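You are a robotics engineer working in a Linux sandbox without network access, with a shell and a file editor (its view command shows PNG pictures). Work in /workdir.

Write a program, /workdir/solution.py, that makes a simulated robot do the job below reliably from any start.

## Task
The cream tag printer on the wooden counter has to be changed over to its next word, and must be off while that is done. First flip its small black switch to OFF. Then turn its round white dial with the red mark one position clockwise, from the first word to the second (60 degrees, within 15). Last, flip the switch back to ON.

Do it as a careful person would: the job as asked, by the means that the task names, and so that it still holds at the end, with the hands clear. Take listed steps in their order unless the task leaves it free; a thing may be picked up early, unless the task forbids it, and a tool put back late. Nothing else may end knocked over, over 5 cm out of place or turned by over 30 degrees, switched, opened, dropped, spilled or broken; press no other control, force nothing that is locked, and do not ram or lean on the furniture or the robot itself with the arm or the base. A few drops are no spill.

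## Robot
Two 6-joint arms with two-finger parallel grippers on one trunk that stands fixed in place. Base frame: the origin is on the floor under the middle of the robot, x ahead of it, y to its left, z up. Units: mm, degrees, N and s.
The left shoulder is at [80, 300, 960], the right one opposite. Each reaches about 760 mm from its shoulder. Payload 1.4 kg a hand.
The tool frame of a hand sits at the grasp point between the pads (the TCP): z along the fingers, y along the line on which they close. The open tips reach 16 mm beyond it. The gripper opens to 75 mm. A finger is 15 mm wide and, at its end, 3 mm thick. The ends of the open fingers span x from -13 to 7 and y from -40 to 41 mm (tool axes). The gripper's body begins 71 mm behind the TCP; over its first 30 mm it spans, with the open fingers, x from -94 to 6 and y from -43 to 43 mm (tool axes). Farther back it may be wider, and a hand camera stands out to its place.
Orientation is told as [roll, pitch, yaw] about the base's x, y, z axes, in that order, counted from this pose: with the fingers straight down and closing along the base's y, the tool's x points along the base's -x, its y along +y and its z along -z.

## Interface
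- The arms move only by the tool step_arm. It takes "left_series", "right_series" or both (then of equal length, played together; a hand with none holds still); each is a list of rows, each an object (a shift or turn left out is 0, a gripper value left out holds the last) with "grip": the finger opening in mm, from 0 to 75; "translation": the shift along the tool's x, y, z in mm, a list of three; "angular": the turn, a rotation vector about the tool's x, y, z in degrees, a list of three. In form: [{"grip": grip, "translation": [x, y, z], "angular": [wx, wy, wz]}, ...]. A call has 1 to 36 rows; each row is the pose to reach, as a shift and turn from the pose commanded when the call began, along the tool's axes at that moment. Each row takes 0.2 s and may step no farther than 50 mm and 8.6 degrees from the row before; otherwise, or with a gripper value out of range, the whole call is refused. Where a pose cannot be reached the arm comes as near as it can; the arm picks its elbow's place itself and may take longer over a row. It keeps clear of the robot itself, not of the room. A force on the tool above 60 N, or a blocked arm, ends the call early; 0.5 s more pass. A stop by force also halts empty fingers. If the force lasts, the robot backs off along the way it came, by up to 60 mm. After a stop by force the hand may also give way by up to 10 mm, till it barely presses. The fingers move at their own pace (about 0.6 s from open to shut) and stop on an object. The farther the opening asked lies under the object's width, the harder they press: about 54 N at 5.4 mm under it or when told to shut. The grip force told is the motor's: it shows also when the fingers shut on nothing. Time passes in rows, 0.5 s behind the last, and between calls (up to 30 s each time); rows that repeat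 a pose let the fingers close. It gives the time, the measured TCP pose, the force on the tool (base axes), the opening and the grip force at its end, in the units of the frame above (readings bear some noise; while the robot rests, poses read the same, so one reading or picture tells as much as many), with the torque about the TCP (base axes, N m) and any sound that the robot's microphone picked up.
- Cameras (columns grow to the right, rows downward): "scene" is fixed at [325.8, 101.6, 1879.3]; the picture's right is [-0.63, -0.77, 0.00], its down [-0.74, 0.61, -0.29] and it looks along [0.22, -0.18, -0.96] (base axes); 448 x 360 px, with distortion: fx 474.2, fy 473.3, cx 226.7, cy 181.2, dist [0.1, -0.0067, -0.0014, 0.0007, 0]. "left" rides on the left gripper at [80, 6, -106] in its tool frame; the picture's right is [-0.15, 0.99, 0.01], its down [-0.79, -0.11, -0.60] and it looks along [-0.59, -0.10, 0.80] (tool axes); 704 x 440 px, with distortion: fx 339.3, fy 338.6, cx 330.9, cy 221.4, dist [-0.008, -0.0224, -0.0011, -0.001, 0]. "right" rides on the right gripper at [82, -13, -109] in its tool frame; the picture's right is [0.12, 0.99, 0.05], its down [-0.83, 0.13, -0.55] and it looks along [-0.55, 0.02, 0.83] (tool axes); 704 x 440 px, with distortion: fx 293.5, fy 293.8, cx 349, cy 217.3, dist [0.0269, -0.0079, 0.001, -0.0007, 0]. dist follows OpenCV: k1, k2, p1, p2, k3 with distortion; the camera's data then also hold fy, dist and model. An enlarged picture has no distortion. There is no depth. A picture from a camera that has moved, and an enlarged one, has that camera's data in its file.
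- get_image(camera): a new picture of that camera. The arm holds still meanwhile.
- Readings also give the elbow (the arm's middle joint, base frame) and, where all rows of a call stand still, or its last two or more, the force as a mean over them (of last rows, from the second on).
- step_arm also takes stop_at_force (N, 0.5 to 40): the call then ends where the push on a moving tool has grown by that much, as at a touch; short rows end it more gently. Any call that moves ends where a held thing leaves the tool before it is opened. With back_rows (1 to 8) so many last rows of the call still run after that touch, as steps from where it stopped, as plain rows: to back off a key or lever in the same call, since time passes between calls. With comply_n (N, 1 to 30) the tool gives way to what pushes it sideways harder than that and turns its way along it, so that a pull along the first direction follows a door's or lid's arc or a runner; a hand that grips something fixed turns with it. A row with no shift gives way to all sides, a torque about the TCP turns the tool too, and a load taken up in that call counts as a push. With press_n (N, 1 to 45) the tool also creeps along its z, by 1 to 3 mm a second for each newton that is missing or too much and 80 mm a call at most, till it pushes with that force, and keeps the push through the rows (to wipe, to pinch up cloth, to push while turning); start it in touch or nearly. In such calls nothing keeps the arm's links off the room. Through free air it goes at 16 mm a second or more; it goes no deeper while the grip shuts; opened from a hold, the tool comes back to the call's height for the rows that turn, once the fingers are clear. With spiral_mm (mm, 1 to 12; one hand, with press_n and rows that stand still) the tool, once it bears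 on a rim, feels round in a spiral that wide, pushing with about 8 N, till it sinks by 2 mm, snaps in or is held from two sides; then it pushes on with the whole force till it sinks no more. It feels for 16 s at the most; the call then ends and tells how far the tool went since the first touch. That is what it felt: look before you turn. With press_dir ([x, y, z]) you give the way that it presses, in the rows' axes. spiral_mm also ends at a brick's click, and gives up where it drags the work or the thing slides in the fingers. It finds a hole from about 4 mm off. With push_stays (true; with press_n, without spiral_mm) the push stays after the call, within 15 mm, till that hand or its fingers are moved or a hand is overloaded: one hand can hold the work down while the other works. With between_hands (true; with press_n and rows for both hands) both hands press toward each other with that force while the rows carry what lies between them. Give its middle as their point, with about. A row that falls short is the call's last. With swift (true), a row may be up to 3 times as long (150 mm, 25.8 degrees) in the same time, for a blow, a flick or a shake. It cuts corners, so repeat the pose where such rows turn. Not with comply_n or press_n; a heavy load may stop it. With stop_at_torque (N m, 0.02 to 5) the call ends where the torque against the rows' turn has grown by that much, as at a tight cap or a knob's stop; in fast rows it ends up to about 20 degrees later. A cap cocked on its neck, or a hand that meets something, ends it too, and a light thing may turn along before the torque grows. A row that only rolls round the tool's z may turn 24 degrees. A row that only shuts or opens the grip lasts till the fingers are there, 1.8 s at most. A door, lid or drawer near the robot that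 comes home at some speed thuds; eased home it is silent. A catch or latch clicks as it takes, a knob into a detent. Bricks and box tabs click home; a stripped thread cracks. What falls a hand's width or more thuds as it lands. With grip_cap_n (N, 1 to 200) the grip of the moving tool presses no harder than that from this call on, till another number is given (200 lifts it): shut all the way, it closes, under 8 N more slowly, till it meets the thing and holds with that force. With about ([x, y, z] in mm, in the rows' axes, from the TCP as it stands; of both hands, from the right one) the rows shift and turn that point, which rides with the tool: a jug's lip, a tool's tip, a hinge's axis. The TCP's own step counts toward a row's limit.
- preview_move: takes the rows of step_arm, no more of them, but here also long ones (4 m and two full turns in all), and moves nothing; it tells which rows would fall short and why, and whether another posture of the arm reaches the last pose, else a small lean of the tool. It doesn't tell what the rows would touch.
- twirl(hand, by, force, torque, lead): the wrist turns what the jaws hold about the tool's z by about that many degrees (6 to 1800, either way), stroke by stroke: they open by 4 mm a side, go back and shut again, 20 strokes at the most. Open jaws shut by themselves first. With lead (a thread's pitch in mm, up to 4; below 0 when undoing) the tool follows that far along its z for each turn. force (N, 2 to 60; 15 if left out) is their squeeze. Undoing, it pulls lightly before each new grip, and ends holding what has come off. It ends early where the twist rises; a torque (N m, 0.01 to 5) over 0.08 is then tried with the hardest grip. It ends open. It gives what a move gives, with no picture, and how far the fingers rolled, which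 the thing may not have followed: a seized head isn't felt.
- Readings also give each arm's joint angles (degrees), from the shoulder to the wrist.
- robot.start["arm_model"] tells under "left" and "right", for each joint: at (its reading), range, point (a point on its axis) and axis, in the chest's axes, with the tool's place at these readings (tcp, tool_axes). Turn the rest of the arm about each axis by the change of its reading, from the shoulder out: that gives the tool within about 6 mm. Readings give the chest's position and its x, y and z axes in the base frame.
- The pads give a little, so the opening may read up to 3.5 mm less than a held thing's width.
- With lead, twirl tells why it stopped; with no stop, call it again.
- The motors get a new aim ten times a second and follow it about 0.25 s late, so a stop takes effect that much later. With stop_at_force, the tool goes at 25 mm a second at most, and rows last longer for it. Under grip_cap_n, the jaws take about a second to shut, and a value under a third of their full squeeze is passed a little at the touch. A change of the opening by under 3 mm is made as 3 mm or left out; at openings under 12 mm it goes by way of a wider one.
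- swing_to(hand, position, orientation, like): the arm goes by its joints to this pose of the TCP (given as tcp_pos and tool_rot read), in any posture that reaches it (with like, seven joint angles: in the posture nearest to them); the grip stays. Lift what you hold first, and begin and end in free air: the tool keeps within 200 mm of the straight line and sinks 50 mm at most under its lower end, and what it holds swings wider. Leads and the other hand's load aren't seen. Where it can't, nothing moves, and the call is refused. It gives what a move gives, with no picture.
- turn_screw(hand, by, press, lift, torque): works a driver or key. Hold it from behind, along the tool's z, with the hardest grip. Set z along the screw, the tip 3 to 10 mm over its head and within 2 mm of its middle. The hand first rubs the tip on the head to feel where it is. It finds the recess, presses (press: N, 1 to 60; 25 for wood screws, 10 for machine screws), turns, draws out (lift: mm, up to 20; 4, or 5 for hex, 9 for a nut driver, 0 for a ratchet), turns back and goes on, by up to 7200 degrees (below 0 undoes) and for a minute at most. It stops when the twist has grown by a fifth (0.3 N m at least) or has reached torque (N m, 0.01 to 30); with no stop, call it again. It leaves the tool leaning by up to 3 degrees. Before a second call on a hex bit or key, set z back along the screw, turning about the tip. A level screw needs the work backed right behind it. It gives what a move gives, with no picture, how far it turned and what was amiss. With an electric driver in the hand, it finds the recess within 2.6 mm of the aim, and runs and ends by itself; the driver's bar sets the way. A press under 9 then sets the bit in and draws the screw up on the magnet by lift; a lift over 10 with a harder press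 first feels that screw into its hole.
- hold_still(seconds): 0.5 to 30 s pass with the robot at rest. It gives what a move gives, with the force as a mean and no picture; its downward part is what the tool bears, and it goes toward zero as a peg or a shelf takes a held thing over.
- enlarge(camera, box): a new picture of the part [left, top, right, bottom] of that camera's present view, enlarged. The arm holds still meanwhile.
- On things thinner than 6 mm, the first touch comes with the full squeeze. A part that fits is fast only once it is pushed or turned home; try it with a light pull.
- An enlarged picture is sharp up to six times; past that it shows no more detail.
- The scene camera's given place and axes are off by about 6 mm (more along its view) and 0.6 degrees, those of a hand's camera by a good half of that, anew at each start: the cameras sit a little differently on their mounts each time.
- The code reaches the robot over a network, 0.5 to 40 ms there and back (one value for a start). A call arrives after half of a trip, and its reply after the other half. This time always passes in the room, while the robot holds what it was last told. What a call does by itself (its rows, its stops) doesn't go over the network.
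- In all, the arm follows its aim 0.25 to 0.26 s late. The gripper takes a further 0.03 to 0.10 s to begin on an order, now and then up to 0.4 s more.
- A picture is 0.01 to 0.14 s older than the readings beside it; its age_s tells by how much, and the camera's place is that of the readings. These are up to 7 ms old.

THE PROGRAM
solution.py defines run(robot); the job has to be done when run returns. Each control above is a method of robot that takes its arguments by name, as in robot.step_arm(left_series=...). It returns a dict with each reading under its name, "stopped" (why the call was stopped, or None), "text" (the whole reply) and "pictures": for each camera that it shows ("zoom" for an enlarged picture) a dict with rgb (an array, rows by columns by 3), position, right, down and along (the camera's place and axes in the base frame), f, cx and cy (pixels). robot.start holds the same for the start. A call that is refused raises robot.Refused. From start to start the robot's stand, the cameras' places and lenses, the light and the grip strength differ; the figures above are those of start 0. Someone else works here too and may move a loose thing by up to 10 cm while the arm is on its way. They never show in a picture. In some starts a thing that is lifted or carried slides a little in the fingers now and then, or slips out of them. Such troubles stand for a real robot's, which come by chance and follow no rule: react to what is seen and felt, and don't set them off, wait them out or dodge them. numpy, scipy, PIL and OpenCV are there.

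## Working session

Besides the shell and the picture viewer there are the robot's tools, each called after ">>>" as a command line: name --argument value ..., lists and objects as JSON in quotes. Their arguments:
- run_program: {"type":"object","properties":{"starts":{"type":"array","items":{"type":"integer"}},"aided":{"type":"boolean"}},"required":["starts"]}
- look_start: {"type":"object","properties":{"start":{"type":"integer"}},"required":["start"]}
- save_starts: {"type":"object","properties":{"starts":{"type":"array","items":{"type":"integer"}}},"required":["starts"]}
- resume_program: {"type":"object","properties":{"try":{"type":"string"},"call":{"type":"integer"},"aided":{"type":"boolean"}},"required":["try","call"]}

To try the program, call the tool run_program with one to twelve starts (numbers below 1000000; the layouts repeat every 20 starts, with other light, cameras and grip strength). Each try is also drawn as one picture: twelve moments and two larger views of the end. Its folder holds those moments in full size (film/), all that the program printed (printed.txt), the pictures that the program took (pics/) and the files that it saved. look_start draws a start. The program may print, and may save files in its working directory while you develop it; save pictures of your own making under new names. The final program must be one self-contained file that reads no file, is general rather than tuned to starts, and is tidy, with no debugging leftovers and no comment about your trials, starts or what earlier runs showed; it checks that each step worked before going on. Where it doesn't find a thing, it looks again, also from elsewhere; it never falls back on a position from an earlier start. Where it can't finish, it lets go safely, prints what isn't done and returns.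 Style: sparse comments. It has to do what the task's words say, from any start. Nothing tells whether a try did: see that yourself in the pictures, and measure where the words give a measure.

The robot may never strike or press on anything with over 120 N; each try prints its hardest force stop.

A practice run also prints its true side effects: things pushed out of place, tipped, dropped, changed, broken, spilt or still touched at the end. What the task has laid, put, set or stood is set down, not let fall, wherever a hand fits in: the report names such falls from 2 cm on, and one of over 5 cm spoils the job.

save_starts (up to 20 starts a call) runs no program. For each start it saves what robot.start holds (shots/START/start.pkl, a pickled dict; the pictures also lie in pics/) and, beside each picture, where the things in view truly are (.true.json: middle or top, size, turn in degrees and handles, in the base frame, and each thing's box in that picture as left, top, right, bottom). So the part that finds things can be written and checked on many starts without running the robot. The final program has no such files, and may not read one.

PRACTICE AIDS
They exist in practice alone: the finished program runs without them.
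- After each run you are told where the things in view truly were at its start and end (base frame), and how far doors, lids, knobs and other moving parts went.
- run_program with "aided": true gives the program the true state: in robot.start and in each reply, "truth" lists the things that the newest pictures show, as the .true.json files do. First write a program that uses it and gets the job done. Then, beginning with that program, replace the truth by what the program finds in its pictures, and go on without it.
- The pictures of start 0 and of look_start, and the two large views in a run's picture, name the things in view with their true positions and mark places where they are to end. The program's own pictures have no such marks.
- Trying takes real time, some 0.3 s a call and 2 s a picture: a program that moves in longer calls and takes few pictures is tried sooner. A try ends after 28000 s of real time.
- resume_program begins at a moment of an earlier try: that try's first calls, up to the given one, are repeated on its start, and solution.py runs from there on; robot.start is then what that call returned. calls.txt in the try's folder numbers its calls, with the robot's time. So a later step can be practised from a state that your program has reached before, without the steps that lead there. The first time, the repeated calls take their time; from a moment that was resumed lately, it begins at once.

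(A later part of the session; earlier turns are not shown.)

>>> run_program --starts '[112,114,139,131,135,133,110,117,104,116,127,118]'

```text
start 112: the program ran to its end; ended at 92 s after 86 calls; force stops 0; side effects: none; picture: runs/009_start112/film.png
truly, at the start (base frame, mm): tag printer switch middle [687.0, -113.0, 974.0], turned to 50.0 degrees (shut 0.0, open 50.0); tag printer word dial middle [689.0, 22.0, 994.0], turned to 0.0 degrees (shut 0.0, open 180.0); laundry scale zero button middle [552.0, 174.0, 927.0], slid to -0.0 (shut 0.0, open 3.0); laundry scale middle [651.0, 257.0, 909.0], turned -91.0 degrees; creased tea towel middle [682.0, -405.0, 890.0], its own corners [[551.0, -225.0, 890.0], [543.0, -565.0, 890.0], [805.0, -579.0, 890.0], [812.0, -239.0, 890.0]], 100% lying open; measuring jug middle [637.0, 598.0, 959.0], turned 179.0 degrees; tag printer print button middle [696.0, -62.0, 974.0], slid to -0.0 (shut 0.0, open 3.0); soap drawer middle [701.0, 529.0, 762.0], slid to 0.0 (shut 0.0, open 368.0); rag drawer middle [678.0, -581.0, 762.0], slid to -0.0 (shut 0.0, open 368.0); tablet drawer middle [690.0, -26.0, 762.0], slid to 0.0 (shut 0.0, open 368.0)
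truly, at the end (base frame, mm): tag printer switch middle [688.0, -112.0, 974.0], turned to 50.0 degrees (shut 0.0, open 50.0); tag printer word dial middle [691.0, 23.0, 994.0], turned to 59.4 degrees (shut 0.0, open 180.0); laundry scale zero button middle [552.0, 174.0, 927.0], slid to -0.0 (shut 0.0, open 3.0); laundry scale middle [651.0, 257.0, 909.0], turned -91.0 degrees; creased tea towel middle [682.0, -405.0, 890.0], its own corners [[551.0, -225.0, 890.0], [543.0, -565.0, 890.0], [805.0, -579.0, 890.0], [812.0, -239.0, 890.0]], 100% lying open; tag printer print button middle [697.0, -61.0, 974.0], slid to -0.0 (shut 0.0, open 3.0); tag printer middle [739.0, -34.0, 980.0], turned -92.0 degrees; rag drawer middle [678.0, -581.0, 762.0], slid to -0.0 (shut 0.0, open 368.0)
truly, parts that move: tag printer switch turns from 0 (shut) to 50 (open) degrees: 50 at the start, -0 to 50 on the way, 50 at the end; tag printer word dial turns from 0 (shut) to 180 (open) degrees: 0 at the start, 0 to 59.4 on the way, 59.4 at the end; laundry scale zero button slides from 0 (shut) to 3 (open) mm: -0 at the start, -0 to -0 on the way, -0 at the end; tag printer print button slides from 0 (shut) to 3 (open) mm: -0 at the start, -0 to -0 on the way, -0 at the end; soap drawer slides from 0 (shut) to 368 (open) mm: 0 at the start, 0 to 0 on the way, 0 at the end; rag drawer slides from 0 (shut) to 368 (open) mm: -0 at the start, -0 to -0 on the way, -0 at the end; tablet drawer slides from 0 (shut) to 368 (open) mm: 0 at the start, 0 to 0 on the way, 0 at the end
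Done: switch to OFF.
Done: dial to the second word.
Done: switch back to ON.

start 114: the program ran to its end; ended at 133 s after 114 calls; force stops 0; side effects: none; picture: runs/009_start114/film.png
truly, at the start (base frame, mm): tag printer switch middle [686.0, -162.0, 960.0], turned to 50.0 degrees (shut 0.0, open 50.0); tag printer word dial middle [691.0, -27.0, 980.0], turned to 0.0 degrees (shut 0.0, open 180.0); laundry scale zero button middle [559.0, 130.0, 913.0], slid to -0.0 (shut 0.0, open 3.0); laundry scale middle [660.0, 210.0, 895.0], turned -93.0 degrees; creased tea towel middle [672.0, -453.0, 875.0], its own corners [[546.0, -269.0, 875.0], [528.0, -609.0, 875.0], [790.0, -631.0, 875.0], [807.0, -291.0, 875.0]], 100% lying open; measuring jug middle [656.0, 551.0, 948.0], turned 177.0 degrees; tag printer print button middle [696.0, -110.0, 960.0], slid to -0.0 (shut 0.0, open 3.0); soap drawer middle [718.0, 480.0, 748.0], slid to 0.0 (shut 0.0, open 368.0); tablet drawer middle [691.0, -74.0, 748.0], slid to 0.0 (shut 0.0, open 368.0); tag printer middle [738.0, -84.0, 966.0], turned -93.0 degrees; rag drawer middle [663.0, -629.0, 748.0], slid to -0.0 (shut 0.0, open 368.0)
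truly, at the end (base frame, mm): tag printer switch middle [686.0, -162.0, 950.0], turned to -0.0 degrees (shut 0.0, open 50.0); tag printer word dial middle [691.0, -27.0, 980.0], turned to 0.0 degrees (shut 0.0, open 180.0); laundry scale zero button middle [559.0, 130.0, 913.0], slid to -0.0 (shut 0.0, open 3.0); laundry scale middle [660.0, 210.0, 895.0], turned -93.0 degrees; creased tea towel middle [672.0, -453.0, 875.0], its own corners [[546.0, -269.0, 875.0], [528.0, -609.0, 875.0], [790.0, -631.0, 875.0], [807.0, -291.0, 875.0]], 100% lying open; tag printer print button middle [696.0, -110.0, 960.0], slid to -0.0 (shut 0.0, open 3.0); tag printer middle [738.0, -84.0, 966.0], turned -93.0 degrees
truly, parts that move: tag printer switch turns from 0 (shut) to 50 (open) degrees: 50 at the start, -0 to 50 on the way, -0 at the end; tag printer word dial turns from 0 (shut) to 180 (open) degrees: 0 at the start, 0 to 0 on the way, 0 at the end; laundry scale zero button slides from 0 (shut) to 3 (open) mm: -0 at the start, -0 to -0 on the way, -0 at the end; tag printer print button slides from 0 (shut) to 3 (open) mm: -0 at the start, -0 to -0 on the way, -0 at the end; soap drawer slides from 0 (shut) to 368 (open) mm: 0 at the start, 0 to 0 on the way, 0 at the end; tablet drawer slides from 0 (shut) to 368 (open) mm: 0 at the start, 0 to 0 on the way, 0 at the end; rag drawer slides from 0 (shut) to 368 (open) mm: -0 at the start, -0 to -0 on the way, -0 at the end
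Done: switch to OFF.
Trouble: the left hand doesn't line up with its control.
Trouble: the left hand doesn't line up with its control.
Trouble: the left hand doesn't line up with its control.
Trouble: the left hand doesn't line up with its control.
Not done: dial to the second word.
Not done: switch back to ON.

start 139: the program ran to its end; ended at 203 s after 221 calls; force stops 0; side effects: none; picture: runs/009_start139/film.png
truly, at the start (base frame, mm): tag printer switch middle [697.0, -153.0, 968.0], turned to 50.0 degrees (shut 0.0, open 50.0); tag printer word dial middle [701.0, -18.0, 988.0], turned to 0.0 degrees (shut 0.0, open 180.0); laundry scale zero button middle [567.0, 137.0, 922.0], slid to -0.0 (shut 0.0, open 3.0); laundry scale middle [667.0, 218.0, 903.0], turned -92.0 degrees; creased tea towel middle [687.0, -444.0, 884.0], its own corners [[559.0, -262.0, 884.0], [545.0, -602.0, 884.0], [806.0, -621.0, 884.0], [820.0, -281.0, 884.0]], 100% lying open; measuring jug middle [660.0, 559.0, 955.0], turned 178.0 degrees; tag printer print button middle [707.0, -101.0, 968.0], slid to -0.0 (shut 0.0, open 3.0); soap drawer middle [722.0, 489.0, 756.0], slid to 0.0 (shut 0.0, open 368.0); tablet drawer middle [701.0, -66.0, 756.0], slid to 0.0 (shut 0.0, open 368.0); rag drawer middle [680.0, -620.0, 756.0], slid to -0.0 (shut 0.0, open 368.0)
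truly, at the end (base frame, mm): tag printer switch middle [698.0, -153.0, 958.0], turned to 0.2 degrees (shut 0.0, open 50.0); tag printer word dial middle [702.0, -18.0, 988.0], turned to 59.8 degrees (shut 0.0, open 180.0); laundry scale zero button middle [567.0, 137.0, 922.0], slid to -0.0 (shut 0.0, open 3.0); laundry scale middle [667.0, 218.0, 903.0], turned -92.0 degrees; creased tea towel middle [687.0, -444.0, 884.0], its own corners [[559.0, -262.0, 884.0], [545.0, -602.0, 884.0], [806.0, -621.0, 884.0], [820.0, -281.0, 884.0]], 100% lying open; tag printer print button middle [707.0, -101.0, 968.0], slid to -0.0 (shut 0.0, open 3.0); tag printer middle [749.0, -75.0, 974.0], turned -92.0 degrees; water still switch middle [798.0, 539.0, 921.0], turned to -0.0 degrees (shut 0.0, open 50.0)
truly, parts that move: tag printer switch turns from 0 (shut) to 50 (open) degrees: 50 at the start, -0 to 50 on the way, 0.2 at the end; tag printer word dial turns from 0 (shut) to 180 (open) degrees: 0 at the start, 0 to 59.8 on the way, 59.8 at the end; laundry scale zero button slides from 0 (shut) to 3 (open) mm: -0 at the start, -0 to -0 on the way, -0 at the end; tag printer print button slides from 0 (shut) to 3 (open) mm: -0 at the start, -0 to -0 on the way, -0 at the end; soap drawer slides from 0 (shut) to 368 (open) mm: 0 at the start, 0 to 0 on the way, 0 at the end; tablet drawer slides from 0 (shut) to 368 (open) mm: 0 at the start, 0 to 0 on the way, 0 at the end; rag drawer slides from 0 (shut) to 368 (open) mm: -0 at the start, -0 to -0 on the way, -0 at the end; water still switch turns from 0 (shut) to 50 (open) degrees: -0 at the start, -0 to -0 on the way, -0 at the end
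Done: switch to OFF.
Done: dial to the second word.
Trouble: the switch isn't seen to have gone over.
Trouble: the switch isn't seen to have gone over.
Trouble: the switch isn't seen to have gone over.
Trouble: the switch isn't seen to have gone over.
Not done: switch back to ON.

start 131: the program ran to its end; ended at 103 s after 96 calls; force stops 0; side effects: none; picture: runs/009_start131/film.png
truly, at the start (base frame, mm): tag printer switch middle [708.0, 6.0, 960.0], turned to 50.0 degrees (shut 0.0, open 50.0); tag printer word dial middle [693.0, 140.0, 980.0], turned to 0.0 degrees (shut 0.0, open 180.0); laundry scale zero button middle [538.0, 275.0, 913.0], slid to -0.0 (shut 0.0, open 3.0); laundry scale middle [626.0, 370.0, 895.0], turned -84.0 degrees; creased tea towel middle [740.0, -283.0, 875.0], its own corners [[587.0, -122.0, 875.0], [621.0, -460.0, 875.0], [883.0, -441.0, 875.0], [848.0, -103.0, 875.0]], 100% lying open; tablet drawer middle [700.0, 93.0, 748.0], slid to 0.0 (shut 0.0, open 368.0); tag printer print button middle [710.0, 59.0, 960.0], slid to -0.0 (shut 0.0, open 3.0); rag drawer middle [758.0, -459.0, 748.0], slid to -0.0 (shut 0.0, open 368.0); tag printer middle [748.0, 91.0, 966.0], turned -84.0 degrees; soap drawer middle [642.0, 645.0, 748.0], slid to 0.0 (shut 0.0, open 368.0)
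truly, at the end (base frame, mm): tag printer switch middle [709.0, 6.0, 960.0], turned to 50.0 degrees (shut 0.0, open 50.0); tag printer word dial middle [694.0, 140.0, 980.0], turned to 59.3 degrees (shut 0.0, open 180.0); laundry scale zero button middle [538.0, 275.0, 913.0], slid to -0.0 (shut 0.0, open 3.0); laundry scale middle [626.0, 370.0, 895.0], turned -84.0 degrees; creased tea towel middle [740.0, -283.0, 875.0], its own corners [[587.0, -122.0, 875.0], [621.0, -460.0, 875.0], [883.0, -441.0, 875.0], [848.0, -103.0, 875.0]], 100% lying open; tag printer print button middle [711.0, 58.0, 960.0], slid to -0.0 (shut 0.0, open 3.0); tag printer middle [749.0, 91.0, 966.0], turned -84.0 degrees; tablet drawer middle [700.0, 93.0, 748.0], slid to 0.0 (shut 0.0, open 368.0)
truly, parts that move: tag printer switch turns from 0 (shut) to 50 (open) degrees: 50 at the start, -0 to 50 on the way, 50 at the end; tag printer word dial turns from 0 (shut) to 180 (open) degrees: 0 at the start, 0 to 59.3 on the way, 59.3 at the end; laundry scale zero button slides from 0 (shut) to 3 (open) mm: -0 at the start, -0 to -0 on the way, -0 at the end; tablet drawer slides from 0 (shut) to 368 (open) mm: 0 at the start, 0 to 0 on the way, 0 at the end; tag printer print button slides from 0 (shut) to 3 (open) mm: -0 at the start, -0 to -0 on the way, -0 at the end; rag drawer slides from 0 (shut) to 368 (open) mm: -0 at the start, -0 to -0 on the way, -0 at the end; soap drawer slides from 0 (shut) to 368 (open) mm: 0 at the start, 0 to 0 on the way, 0 at the end
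Done: switch to OFF.
Done: dial to the second word.
Done: switch back to ON.

start 135: the program ran to its end; ended at 104 s after 96 calls; force stops 0; side effects: none; picture: runs/009_start135/film.png
truly, at the start (base frame, mm): tag printer switch middle [682.0, -38.0, 964.0], turned to 50.0 degrees (shut 0.0, open 50.0); tag printer word dial middle [672.0, 97.0, 984.0], turned to 0.0 degrees (shut 0.0, open 180.0); laundry scale zero button middle [521.0, 236.0, 918.0], slid to -0.0 (shut 0.0, open 3.0); laundry scale middle [612.0, 328.0, 899.0], turned -86.0 degrees; creased tea towel middle [704.0, -329.0, 880.0], its own corners [[556.0, -162.0, 880.0], [580.0, -501.0, 880.0], [842.0, -491.0, 880.0], [818.0, -152.0, 880.0]], 100% lying open; tablet drawer middle [677.0, 49.0, 752.0], slid to 0.0 (shut 0.0, open 368.0); rag drawer middle [716.0, -504.0, 752.0], slid to -0.0 (shut 0.0, open 368.0); soap drawer middle [637.0, 603.0, 752.0], slid to 0.0 (shut 0.0, open 368.0); tag printer print button middle [686.0, 14.0, 964.0], slid to -0.0 (shut 0.0, open 3.0); tag printer middle [725.0, 45.0, 970.0], turned -86.0 degrees
truly, at the end (base frame, mm): tag printer switch middle [683.0, -38.0, 964.0], turned to 50.0 degrees (shut 0.0, open 50.0); tag printer word dial middle [672.0, 96.0, 984.0], turned to 59.5 degrees (shut 0.0, open 180.0); laundry scale zero button middle [521.0, 236.0, 918.0], slid to -0.0 (shut 0.0, open 3.0); laundry scale middle [612.0, 328.0, 899.0], turned -86.0 degrees; creased tea towel middle [704.0, -329.0, 880.0], its own corners [[556.0, -162.0, 880.0], [580.0, -501.0, 880.0], [842.0, -491.0, 880.0], [818.0, -152.0, 880.0]], 100% lying open; tag printer print button middle [686.0, 14.0, 964.0], slid to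 -0.0 (shut 0.0, open 3.0); tag printer middle [725.0, 45.0, 970.0], turned -86.0 degrees; rag drawer middle [716.0, -504.0, 752.0], slid to -0.0 (shut 0.0, open 368.0); distilled water jug middle [828.0, 536.0, 941.0], turned 4.0 degrees; tablet drawer middle [677.0, 49.0, 752.0], slid to 0.0 (shut 0.0, open 368.0)
truly, parts that move: tag printer switch turns from 0 (shut) to 50 (open) degrees: 50 at the start, -0 to 50 on the way, 50 at the end; tag printer word dial turns from 0 (shut) to 180 (open) degrees: 0 at the start, 0 to 59.5 on the way, 59.5 at the end; laundry scale zero button slides from 0 (shut) to 3 (open) mm: -0 at the start, -0 to -0 on the way, -0 at the end; tablet drawer slides from 0 (shut) to 368 (open) mm: 0 at the start, 0 to 0 on the way, 0 at the end; rag drawer slides from 0 (shut) to 368 (open) mm: -0 at the start, -0 to -0 on the way, -0 at the end; soap drawer slides from 0 (shut) to 368 (open) mm: 0 at the start, 0 to 0 on the way, 0 at the end; tag printer print button slides from 0 (shut) to 3 (open) mm: -0 at the start, -0 to -0 on the way, -0 at the end
Done: switch to OFF.
Done: dial to the second word.
Done: switch back to ON.

start 133: the program ran to its end; ended at 214 s after 219 calls; force stops 0; side effects: none; picture: runs/009_start133/film.png
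truly, at the start (base frame, mm): tag printer switch middle [709.0, -2.0, 969.0], turned to 50.0 degrees (shut 0.0, open 50.0); tag printer word dial middle [700.0, 132.0, 989.0], turned to 0.0 degrees (shut 0.0, open 180.0); laundry scale zero button middle [552.0, 275.0, 923.0], slid to -0.0 (shut 0.0, open 3.0); laundry scale middle [645.0, 365.0, 904.0], turned -87.0 degrees; creased tea towel middle [725.0, -293.0, 885.0], its own corners [[581.0, -124.0, 885.0], [599.0, -463.0, 885.0], [861.0, -458.0, 885.0], [843.0, -118.0, 885.0]], 100% lying open; tablet drawer middle [705.0, 85.0, 757.0], slid to 0.0 (shut 0.0, open 368.0); rag drawer middle [735.0, -469.0, 757.0], slid to -0.0 (shut 0.0, open 368.0); tag printer print button middle [713.0, 50.0, 969.0], slid to -0.0 (shut 0.0, open 3.0)
truly, at the end (base frame, mm): tag printer switch middle [709.0, -1.0, 959.0], turned to 0.3 degrees (shut 0.0, open 50.0); tag printer word dial middle [702.0, 134.0, 989.0], turned to 60.0 degrees (shut 0.0, open 180.0); laundry scale zero button middle [552.0, 275.0, 923.0], slid to -0.0 (shut 0.0, open 3.0); laundry scale middle [645.0, 365.0, 904.0], turned -87.0 degrees; creased tea towel middle [725.0, -293.0, 885.0], its own corners [[581.0, -124.0, 885.0], [599.0, -463.0, 885.0], [861.0, -458.0, 885.0], [843.0, -118.0, 885.0]], 100% lying open; tag printer print button middle [714.0, 51.0, 969.0], slid to -0.0 (shut 0.0, open 3.0); measuring jug middle [606.0, 703.0, 955.0], turned -177.0 degrees; tag printer middle [754.0, 81.0, 975.0], turned -88.0 degrees; rag drawer middle [735.0, -469.0, 757.0], slid to -0.0 (shut 0.0, open 368.0); tablet drawer middle [705.0, 85.0, 757.0], slid to 0.0 (shut 0.0, open 368.0)
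truly, parts that move: tag printer switch turns from 0 (shut) to 50 (open) degrees: 50 at the start, -0 to 50 on the way, 0.3 at the end; tag printer word dial turns from 0 (shut) to 180 (open) degrees: 0 at the start, 0 to 60 on the way, 60 at the end; laundry scale zero button slides from 0 (shut) to 3 (open) mm: -0 at the start, -0 to -0 on the way, -0 at the end; tablet drawer slides from 0 (shut) to 368 (open) mm: 0 at the start, 0 to 0 on the way, 0 at the end; rag drawer slides from 0 (shut) to 368 (open) mm: -0 at the start, -0 to -0 on the way, -0 at the end; tag printer print button slides from 0 (shut) to 3 (open) mm: -0 at the start, -0 to -0 on the way, -0 at the end
Done: switch to OFF.
Done: dial to the second word.
Trouble: the switch isn't seen to have gone over.
Trouble: the switch isn't seen to have gone over.
Trouble: the switch isn't seen to have gone over.
Trouble: the switch isn't seen to have gone over.
Not done: switch back to ON.

start 110: the program ran to its end; ended at 92 s after 88 calls; force stops 0; side effects: none; picture: runs/009_start110/film.png
truly, at the start (base frame, mm): tag printer switch middle [668.0, -32.0, 957.0], turned to 50.0 degrees (shut 0.0, open 50.0); tag printer word dial middle [658.0, 103.0, 977.0], turned to 0.0 degrees (shut 0.0, open 180.0); laundry scale zero button middle [507.0, 243.0, 910.0], slid to -0.0 (shut 0.0, open 3.0); laundry scale middle [598.0, 334.0, 892.0], turned -86.0 degrees; creased tea towel middle [689.0, -322.0, 873.0], its own corners [[542.0, -155.0, 873.0], [565.0, -494.0, 873.0], [827.0, -485.0, 873.0], [804.0, -146.0, 873.0]], 100% lying open; tablet drawer middle [663.0, 56.0, 745.0], slid to 0.0 (shut 0.0, open 368.0); rag drawer middle [701.0, -498.0, 745.0],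 slid to -0.0 (shut 0.0, open 368.0); tag printer print button middle [672.0, 21.0, 957.0], slid to -0.0 (shut 0.0, open 3.0); soap drawer middle [624.0, 609.0, 745.0], slid to 0.0 (shut 0.0, open 368.0); tag printer middle [711.0, 51.0, 963.0], turned -86.0 degrees
truly, at the end (base frame, mm): tag printer switch middle [668.0, -32.0, 957.0], turned to 50.0 degrees (shut 0.0, open 50.0); tag printer word dial middle [658.0, 103.0, 977.0], turned to 59.4 degrees (shut 0.0, open 180.0); laundry scale zero button middle [507.0, 243.0, 910.0], slid to -0.0 (shut 0.0, open 3.0); laundry scale middle [598.0, 334.0, 892.0], turned -86.0 degrees; creased tea towel middle [689.0, -322.0, 873.0], its own corners [[542.0, -155.0, 873.0], [565.0, -494.0, 873.0], [827.0, -485.0, 873.0], [804.0, -146.0, 873.0]], 100% lying open; measuring jug middle [555.0, 672.0, 942.0], turned -176.0 degrees; tag printer print button middle [672.0, 21.0, 957.0], slid to -0.0 (shut 0.0, open 3.0); tag printer middle [711.0, 51.0, 963.0], turned -86.0 degrees; rag drawer middle [701.0, -498.0, 745.0], slid to -0.0 (shut 0.0, open 368.0); water still switch middle [695.0, 667.0, 910.0], turned to -0.0 degrees (shut 0.0, open 50.0); distilled water jug middle [815.0, 542.0, 937.0], turned 4.0 degrees; soap drawer middle [624.0, 609.0, 745.0], slid to 0.0 (shut 0.0, open 368.0); tablet drawer middle [663.0, 56.0, 745.0], slid to 0.0 (shut 0.0, open 368.0)
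truly, parts that move: tag printer switch turns from 0 (shut) to 50 (open) degrees: 50 at the start, -0 to 50 on the way, 50 at the end; tag printer word dial turns from 0 (shut) to 180 (open) degrees: 0 at the start, 0 to 59.4 on the way, 59.4 at the end; laundry scale zero button slides from 0 (shut) to 3 (open) mm: -0 at the start, -0 to -0 on the way, -0 at the end; tablet drawer slides from 0 (shut) to 368 (open) mm: 0 at the start, 0 to 0 on the way, 0 at the end; rag drawer slides from 0 (shut) to 368 (open) mm: -0 at the start, -0 to -0 on the way, -0 at the end; tag printer print button slides from 0 (shut) to 3 (open) mm: -0 at the start, -0 to -0 on the way, -0 at the end; soap drawer slides from 0 (shut) to 368 (open) mm: 0 at the start, 0 to 0 on the way, 0 at the end; water still switch turns from 0 (shut) to 50 (open) degrees: -0 at the start, -0 to -0 on the way, -0 at the end
Done: switch to OFF.
Done: dial to the second word.
Done: switch back to ON.

start 117: the program ran to its end; ended at 249 s after 264 calls; force stops 0; side effects: none; picture: runs/009_start117/film.png
truly, at the start (base frame, mm): tag printer switch middle [694.0, -88.0, 974.0], turned to 50.0 degrees (shut 0.0, open 50.0); tag printer word dial middle [694.0, 47.0, 994.0], turned to 0.0 degrees (shut 0.0, open 180.0); laundry scale zero button middle [554.0, 198.0, 927.0], slid to -0.0 (shut 0.0, open 3.0); laundry scale middle [652.0, 282.0, 909.0], turned -90.0 degrees; creased tea towel middle [693.0, -380.0, 889.0], its own corners [[559.0, -202.0, 890.0], [556.0, -542.0, 890.0], [818.0, -552.0, 890.0], [821.0, -212.0, 890.0]], 100% lying open; tag printer print button middle [702.0, -36.0, 974.0], slid to -0.0 (shut 0.0, open 3.0); rag drawer middle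 [692.0, -556.0, 762.0], slid to -0.0 (shut 0.0, open 368.0); soap drawer middle [698.0, 554.0, 762.0], slid to 0.0 (shut 0.0, open 368.0); tablet drawer middle [695.0, -1.0, 762.0], slid to 0.0 (shut 0.0, open 368.0)
truly, at the end (base frame, mm): tag printer switch middle [694.0, -88.0, 964.0], turned to 0.3 degrees (shut 0.0, open 50.0); tag printer word dial middle [694.0, 47.0, 994.0], turned to 60.0 degrees (shut 0.0, open 180.0); laundry scale zero button middle [554.0, 198.0, 927.0], slid to -0.0 (shut 0.0, open 3.0); laundry scale middle [652.0, 282.0, 909.0], turned -90.0 degrees; creased tea towel middle [693.0, -380.0, 889.0], its own corners [[559.0, -202.0, 890.0], [556.0, -542.0, 890.0], [818.0, -552.0, 890.0], [821.0, -212.0, 890.0]], 100% lying open; tag printer print button middle [702.0, -36.0, 974.0], slid to -0.0 (shut 0.0, open 3.0); rag drawer middle [692.0, -556.0, 762.0], slid to -0.0 (shut 0.0, open 368.0); soap drawer middle [698.0, 554.0, 762.0], slid to 0.0 (shut 0.0, open 368.0); tag printer middle [743.0, -8.0, 980.0], turned -90.0 degrees
truly, parts that move: tag printer switch turns from 0 (shut) to 50 (open) degrees: 50 at the start, -0 to 50 on the way, 0.3 at the end; tag printer word dial turns from 0 (shut) to 180 (open) degrees: 0 at the start, 0 to 60 on the way, 60 at the end; laundry scale zero button slides from 0 (shut) to 3 (open) mm: -0 at the start, -0 to -0 on the way, -0 at the end; tag printer print button slides from 0 (shut) to 3 (open) mm: -0 at the start, -0 to -0 on the way, -0 at the end; rag drawer slides from 0 (shut) to 368 (open) mm: -0 at the start, -0 to -0 on the way, -0 at the end; soap drawer slides from 0 (shut) to 368 (open) mm: 0 at the start, 0 to 0 on the way, 0 at the end; tablet drawer slides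 from 0 (shut) to 368 (open) mm: 0 at the start, 0 to 0 on the way, 0 at the end
Trouble: the switch isn't seen to have gone over.
Done: switch to OFF.
Done: dial to the second word.
Trouble: the switch isn't seen to have gone over.
Trouble: the switch isn't seen to have gone over.
Trouble: the switch isn't seen to have gone over.
Trouble: the switch isn't seen to have gone over.
Not done: switch back to ON.

start 104: the program ran to its end; ended at 145 s after 162 calls; force stops 0; side effects: none; picture: runs/009_start104/film.png
truly, at the start (base frame, mm): tag printer switch middle [688.0, -171.0, 958.0], turned to 50.0 degrees (shut 0.0, open 50.0); tag printer word dial middle [699.0, -36.0, 978.0], turned to 0.0 degrees (shut 0.0, open 180.0); laundry scale zero button middle [573.0, 126.0, 912.0], slid to -0.0 (shut 0.0, open 3.0); laundry scale middle [677.0, 202.0, 893.0], turned -95.0 degrees; creased tea towel middle [663.0, -461.0, 874.0], its own corners [[544.0, -273.0, 874.0], [513.0, -611.0, 874.0], [773.0, -644.0, 874.0], [804.0, -305.0, 874.0]], 100% lying open; tag printer print button middle [700.0, -120.0, 958.0], slid to -0.0 (shut 0.0, open 3.0); measuring jug middle [688.0, 542.0, 948.0], turned 175.0 degrees; tablet drawer middle [697.0, -84.0, 746.0], slid to 0.0 (shut 0.0, open 368.0); soap drawer middle [746.0, 469.0, 746.0], slid to 0.0 (shut 0.0, open 368.0); tag printer middle [744.0, -96.0, 964.0], turned -95.0 degrees; rag drawer middle [647.0, -637.0, 746.0], slid to -0.0 (shut 0.0, open 368.0)
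truly, at the end (base frame, mm): tag printer switch middle [688.0, -171.0, 958.0], turned to 49.8 degrees (shut 0.0, open 50.0); tag printer word dial middle [699.0, -36.0, 978.0], turned to 0.0 degrees (shut 0.0, open 180.0); laundry scale zero button middle [573.0, 126.0, 912.0], slid to -0.0 (shut 0.0, open 3.0); creased tea towel middle [663.0, -461.0, 874.0], its own corners [[544.0, -273.0, 874.0], [513.0, -611.0, 874.0], [773.0, -644.0, 874.0], [804.0, -305.0, 874.0]], 100% lying open; laundry scale middle [677.0, 202.0, 893.0], turned -95.0 degrees; tag printer print button middle [700.0, -120.0, 958.0], slid to -0.0 (shut 0.0, open 3.0); measuring jug middle [688.0, 542.0, 948.0], turned 175.0 degrees; tag printer middle [744.0, -96.0, 964.0], turned -95.0 degrees; soap drawer middle [746.0, 469.0, 746.0], slid to 0.0 (shut 0.0, open 368.0); tablet drawer middle [697.0, -84.0, 746.0], slid to 0.0 (shut 0.0, open 368.0)
truly, parts that move: tag printer switch turns from 0 (shut) to 50 (open) degrees: 50 at the start, 48.3 to 50 on the way, 49.8 at the end; tag printer word dial turns from 0 (shut) to 180 (open) degrees: 0 at the start, 0 to 0 on the way, 0 at the end; laundry scale zero button slides from 0 (shut) to 3 (open) mm: -0 at the start, -0 to -0 on the way, -0 at the end; tag printer print button slides from 0 (shut) to 3 (open) mm: -0 at the start, -0 to -0 on the way, -0 at the end; tablet drawer slides from 0 (shut) to 368 (open) mm: 0 at the start, 0 to 0 on the way, 0 at the end; soap drawer slides from 0 (shut) to 368 (open) mm: 0 at the start, 0 to 0 on the way, 0 at the end; rag drawer slides from 0 (shut) to 368 (open) mm: -0 at the start, -0 to -0 on the way, -0 at the end
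Trouble: the switch isn't seen to have gone over.
Trouble: the switch isn't seen to have gone over.
Trouble: the switch isn't seen to have gone over.
Trouble: the switch isn't seen to have gone over.
Not done: switch to OFF.
Not done: dial to the second word.
Not done: switch back to ON.

start 116: the program ran to its end; ended at 95 s after 85 calls; force stops 0; side effects: none; picture: runs/009_start116/film.png
truly, at the start (base frame, mm): tag printer switch middle [702.0, 11.0, 958.0], turned to 50.0 degrees (shut 0.0, open 50.0); tag printer word dial middle [687.0, 146.0, 978.0], turned to 0.0 degrees (shut 0.0, open 180.0); laundry scale zero button middle [532.0, 280.0, 911.0], slid to -0.0 (shut 0.0, open 3.0); laundry scale middle [620.0, 375.0, 893.0], turned -84.0 degrees; creased tea towel middle [733.0, -278.0, 873.0], its own corners [[580.0, -116.0, 873.0], [615.0, -454.0, 873.0], [876.0, -436.0, 873.0], [842.0, -98.0, 873.0]], 100% lying open; tablet drawer middle [694.0, 98.0, 746.0], slid to 0.0 (shut 0.0, open 368.0); tag printer print button middle [704.0, 64.0, 958.0], slid to -0.0 (shut 0.0, open 3.0); rag drawer middle [751.0, -454.0, 746.0], slid to -0.0 (shut 0.0, open 368.0); tag printer middle [742.0, 96.0, 964.0], turned -84.0 degrees; measuring jug middle [564.0, 711.0, 945.0], turned -174.0 degrees; soap drawer middle [636.0, 651.0, 746.0], slid to 0.0 (shut 0.0, open 368.0)
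truly, at the end (base frame, mm): tag printer switch middle [702.0, 12.0, 958.0], turned to 50.0 degrees (shut 0.0, open 50.0); tag printer word dial middle [687.0, 146.0, 978.0], turned to 59.2 degrees (shut 0.0, open 180.0); laundry scale zero button middle [532.0, 280.0, 911.0], slid to -0.0 (shut 0.0, open 3.0); laundry scale middle [620.0, 375.0, 893.0], turned -84.0 degrees; creased tea towel middle [733.0, -278.0, 873.0], its own corners [[580.0, -116.0, 873.0], [615.0, -454.0, 873.0], [876.0, -436.0, 873.0], [842.0, -98.0, 873.0]], 100% lying open; tag printer print button middle [704.0, 64.0, 958.0], slid to -0.0 (shut 0.0, open 3.0); measuring jug middle [564.0, 711.0, 945.0], turned -174.0 degrees; tag printer middle [742.0, 96.0, 964.0], turned -84.0 degrees; rag drawer middle [751.0, -454.0, 746.0], slid to -0.0 (shut 0.0, open 368.0)
truly, parts that move: tag printer switch turns from 0 (shut) to 50 (open) degrees: 50 at the start, -0 to 50 on the way, 50 at the end; tag printer word dial turns from 0 (shut) to 180 (open) degrees: 0 at the start, 0 to 59.2 on the way, 59.2 at the end; laundry scale zero button slides from 0 (shut) to 3 (open) mm: -0 at the start, -0 to -0 on the way, -0 at the end; tablet drawer slides from 0 (shut) to 368 (open) mm: 0 at the start, 0 to 0 on the way, 0 at the end; tag printer print button slides from 0 (shut) to 3 (open) mm: -0 at the start, -0 to -0 on the way, -0 at the end; rag drawer slides from 0 (shut) to 368 (open) mm: -0 at the start, -0 to -0 on the way, -0 at the end; soap drawer slides from 0 (shut) to 368 (open) mm: 0 at the start, 0 to 0 on the way, 0 at the end
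Done: switch to OFF.
Done: dial to the second word.
Done: switch back to ON.

start 127: the program ran to its end; ended at 211 s after 219 calls; force stops 0; side effects: none; picture: runs/009_start127/film.png
truly, at the start (base frame, mm): tag printer switch middle [703.0, -60.0, 963.0], turned to 50.0 degrees (shut 0.0, open 50.0); tag printer word dial middle [711.0, 75.0, 983.0], turned to 0.0 degrees (shut 0.0, open 180.0); laundry scale zero button middle [580.0, 234.0, 917.0], slid to -0.0 (shut 0.0, open 3.0); laundry scale middle [683.0, 313.0, 898.0], turned -94.0 degrees; creased tea towel middle [685.0, -350.0, 879.0], its own corners [[562.0, -165.0, 879.0], [540.0, -504.0, 879.0], [800.0, -530.0, 879.0], [823.0, -190.0, 879.0]], 100% lying open; rag drawer middle [674.0, -526.0, 751.0], slid to -0.0 (shut 0.0, open 368.0); tag printer print button middle [714.0, -8.0, 963.0], slid to -0.0 (shut 0.0, open 3.0); tablet drawer middle [709.0, 28.0, 751.0], slid to 0.0 (shut 0.0, open 368.0)
truly, at the end (base frame, mm): tag printer switch middle [704.0, -59.0, 953.0], turned to 0.2 degrees (shut 0.0, open 50.0); tag printer word dial middle [712.0, 76.0, 983.0], turned to 59.6 degrees (shut 0.0, open 180.0); laundry scale zero button middle [580.0, 234.0, 917.0], slid to -0.0 (shut 0.0, open 3.0); creased tea towel middle [685.0, -350.0, 879.0], its own corners [[562.0, -165.0, 879.0], [540.0, -504.0, 879.0], [800.0, -530.0, 879.0], [823.0, -190.0, 879.0]], 100% lying open; laundry scale middle [683.0, 313.0, 898.0], turned -94.0 degrees; rag drawer middle [674.0, -526.0, 751.0], slid to -0.0 (shut 0.0, open 368.0); measuring jug middle [684.0, 653.0, 950.0], turned 176.0 degrees; tag printer print button middle [715.0, -8.0, 963.0], slid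 to -0.0 (shut 0.0, open 3.0)
truly, parts that move: tag printer switch turns from 0 (shut) to 50 (open) degrees: 50 at the start, -0 to 50 on the way, 0.2 at the end; tag printer word dial turns from 0 (shut) to 180 (open) degrees: 0 at the start, 0 to 59.6 on the way, 59.6 at the end; laundry scale zero button slides from 0 (shut) to 3 (open) mm: -0 at the start, -0 to -0 on the way, -0 at the end; rag drawer slides from 0 (shut) to 368 (open) mm: -0 at the start, -0 to -0 on the way, -0 at the end; tag printer print button slides from 0 (shut) to 3 (open) mm: -0 at the start, -0 to -0 on the way, -0 at the end; tablet drawer slides from 0 (shut) to 368 (open) mm: 0 at the start, 0 to 0 on the way, 0 at the end
Done: switch to OFF.
Done: dial to the second word.
Trouble: the switch isn't seen to have gone over.
Trouble: the switch isn't seen to have gone over.
Trouble: the switch isn't seen to have gone over.
Trouble: the switch isn't seen to have gone over.
Not done: switch back to ON.

start 118: the program ran to its end; ended at 156 s after 165 calls; force stops 0; side effects: none; picture: runs/009_start118/film.png
truly, at the start (base frame, mm): tag printer switch middle [715.0, -6.0, 972.0], turned to 50.0 degrees (shut 0.0, open 50.0); tag printer word dial middle [707.0, 129.0, 992.0], turned to 0.0 degrees (shut 0.0, open 180.0); laundry scale zero button middle [559.0, 271.0, 925.0], slid to -0.0 (shut 0.0, open 3.0); laundry scale middle [651.0, 361.0, 907.0], turned -87.0 degrees; creased tea towel middle [731.0, -297.0, 888.0], its own corners [[587.0, -127.0, 888.0], [604.0, -467.0, 888.0], [866.0, -461.0, 888.0], [849.0, -122.0, 888.0]], 100% lying open; tablet drawer middle [711.0, 82.0, 760.0], slid to 0.0 (shut 0.0, open 368.0); rag drawer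 middle [740.0, -472.0, 760.0], slid to -0.0 (shut 0.0, open 368.0); tag printer print button middle [719.0, 47.0, 972.0], slid to -0.0 (shut 0.0, open 3.0)
truly, at the end (base frame, mm): tag printer switch middle [715.0, -6.0, 972.0], turned to 49.8 degrees (shut 0.0, open 50.0); tag printer word dial middle [707.0, 129.0, 992.0], turned to 0.0 degrees (shut 0.0, open 180.0); laundry scale zero button middle [559.0, 271.0, 925.0], slid to -0.0 (shut 0.0, open 3.0); laundry scale middle [651.0, 361.0, 907.0], turned -87.0 degrees; creased tea towel middle [731.0, -297.0, 888.0], its own corners [[587.0, -127.0, 888.0], [604.0, -467.0, 888.0], [866.0, -461.0, 888.0], [849.0, -122.0, 888.0]], 100% lying open; tablet drawer middle [711.0, 82.0, 760.0], slid to 0.0 (shut 0.0, open 368.0); tag printer print button middle [719.0, 47.0, 972.0], slid to -0.0 (shut 0.0, open 3.0); rag drawer middle [740.0, -472.0, 760.0], slid to -0.0 (shut 0.0, open 368.0)
truly, parts that move: tag printer switch turns from 0 (shut) to 50 (open) degrees: 50 at the start, 47.7 to 50 on the way, 49.8 at the end; tag printer word dial turns from 0 (shut) to 180 (open) degrees: 0 at the start, 0 to 0 on the way, 0 at the end; laundry scale zero button slides from 0 (shut) to 3 (open) mm: -0 at the start, -0 to -0 on the way, -0 at the end; tablet drawer slides from 0 (shut) to 368 (open) mm: 0 at the start, 0 to 0 on the way, 0 at the end; rag drawer slides from 0 (shut) to 368 (open) mm: -0 at the start, -0 to -0 on the way, -0 at the end; tag printer print button slides from 0 (shut) to 3 (open) mm: -0 at the start, -0 to -0 on the way, -0 at the end
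Trouble: the switch isn't seen to have gone over.
Trouble: the switch isn't seen to have gone over.
Trouble: the switch isn't seen to have gone over.
Trouble: the switch isn't seen to have gone over.
Not done: switch to OFF.
Not done: dial to the second word.
Not done: switch back to ON.
```

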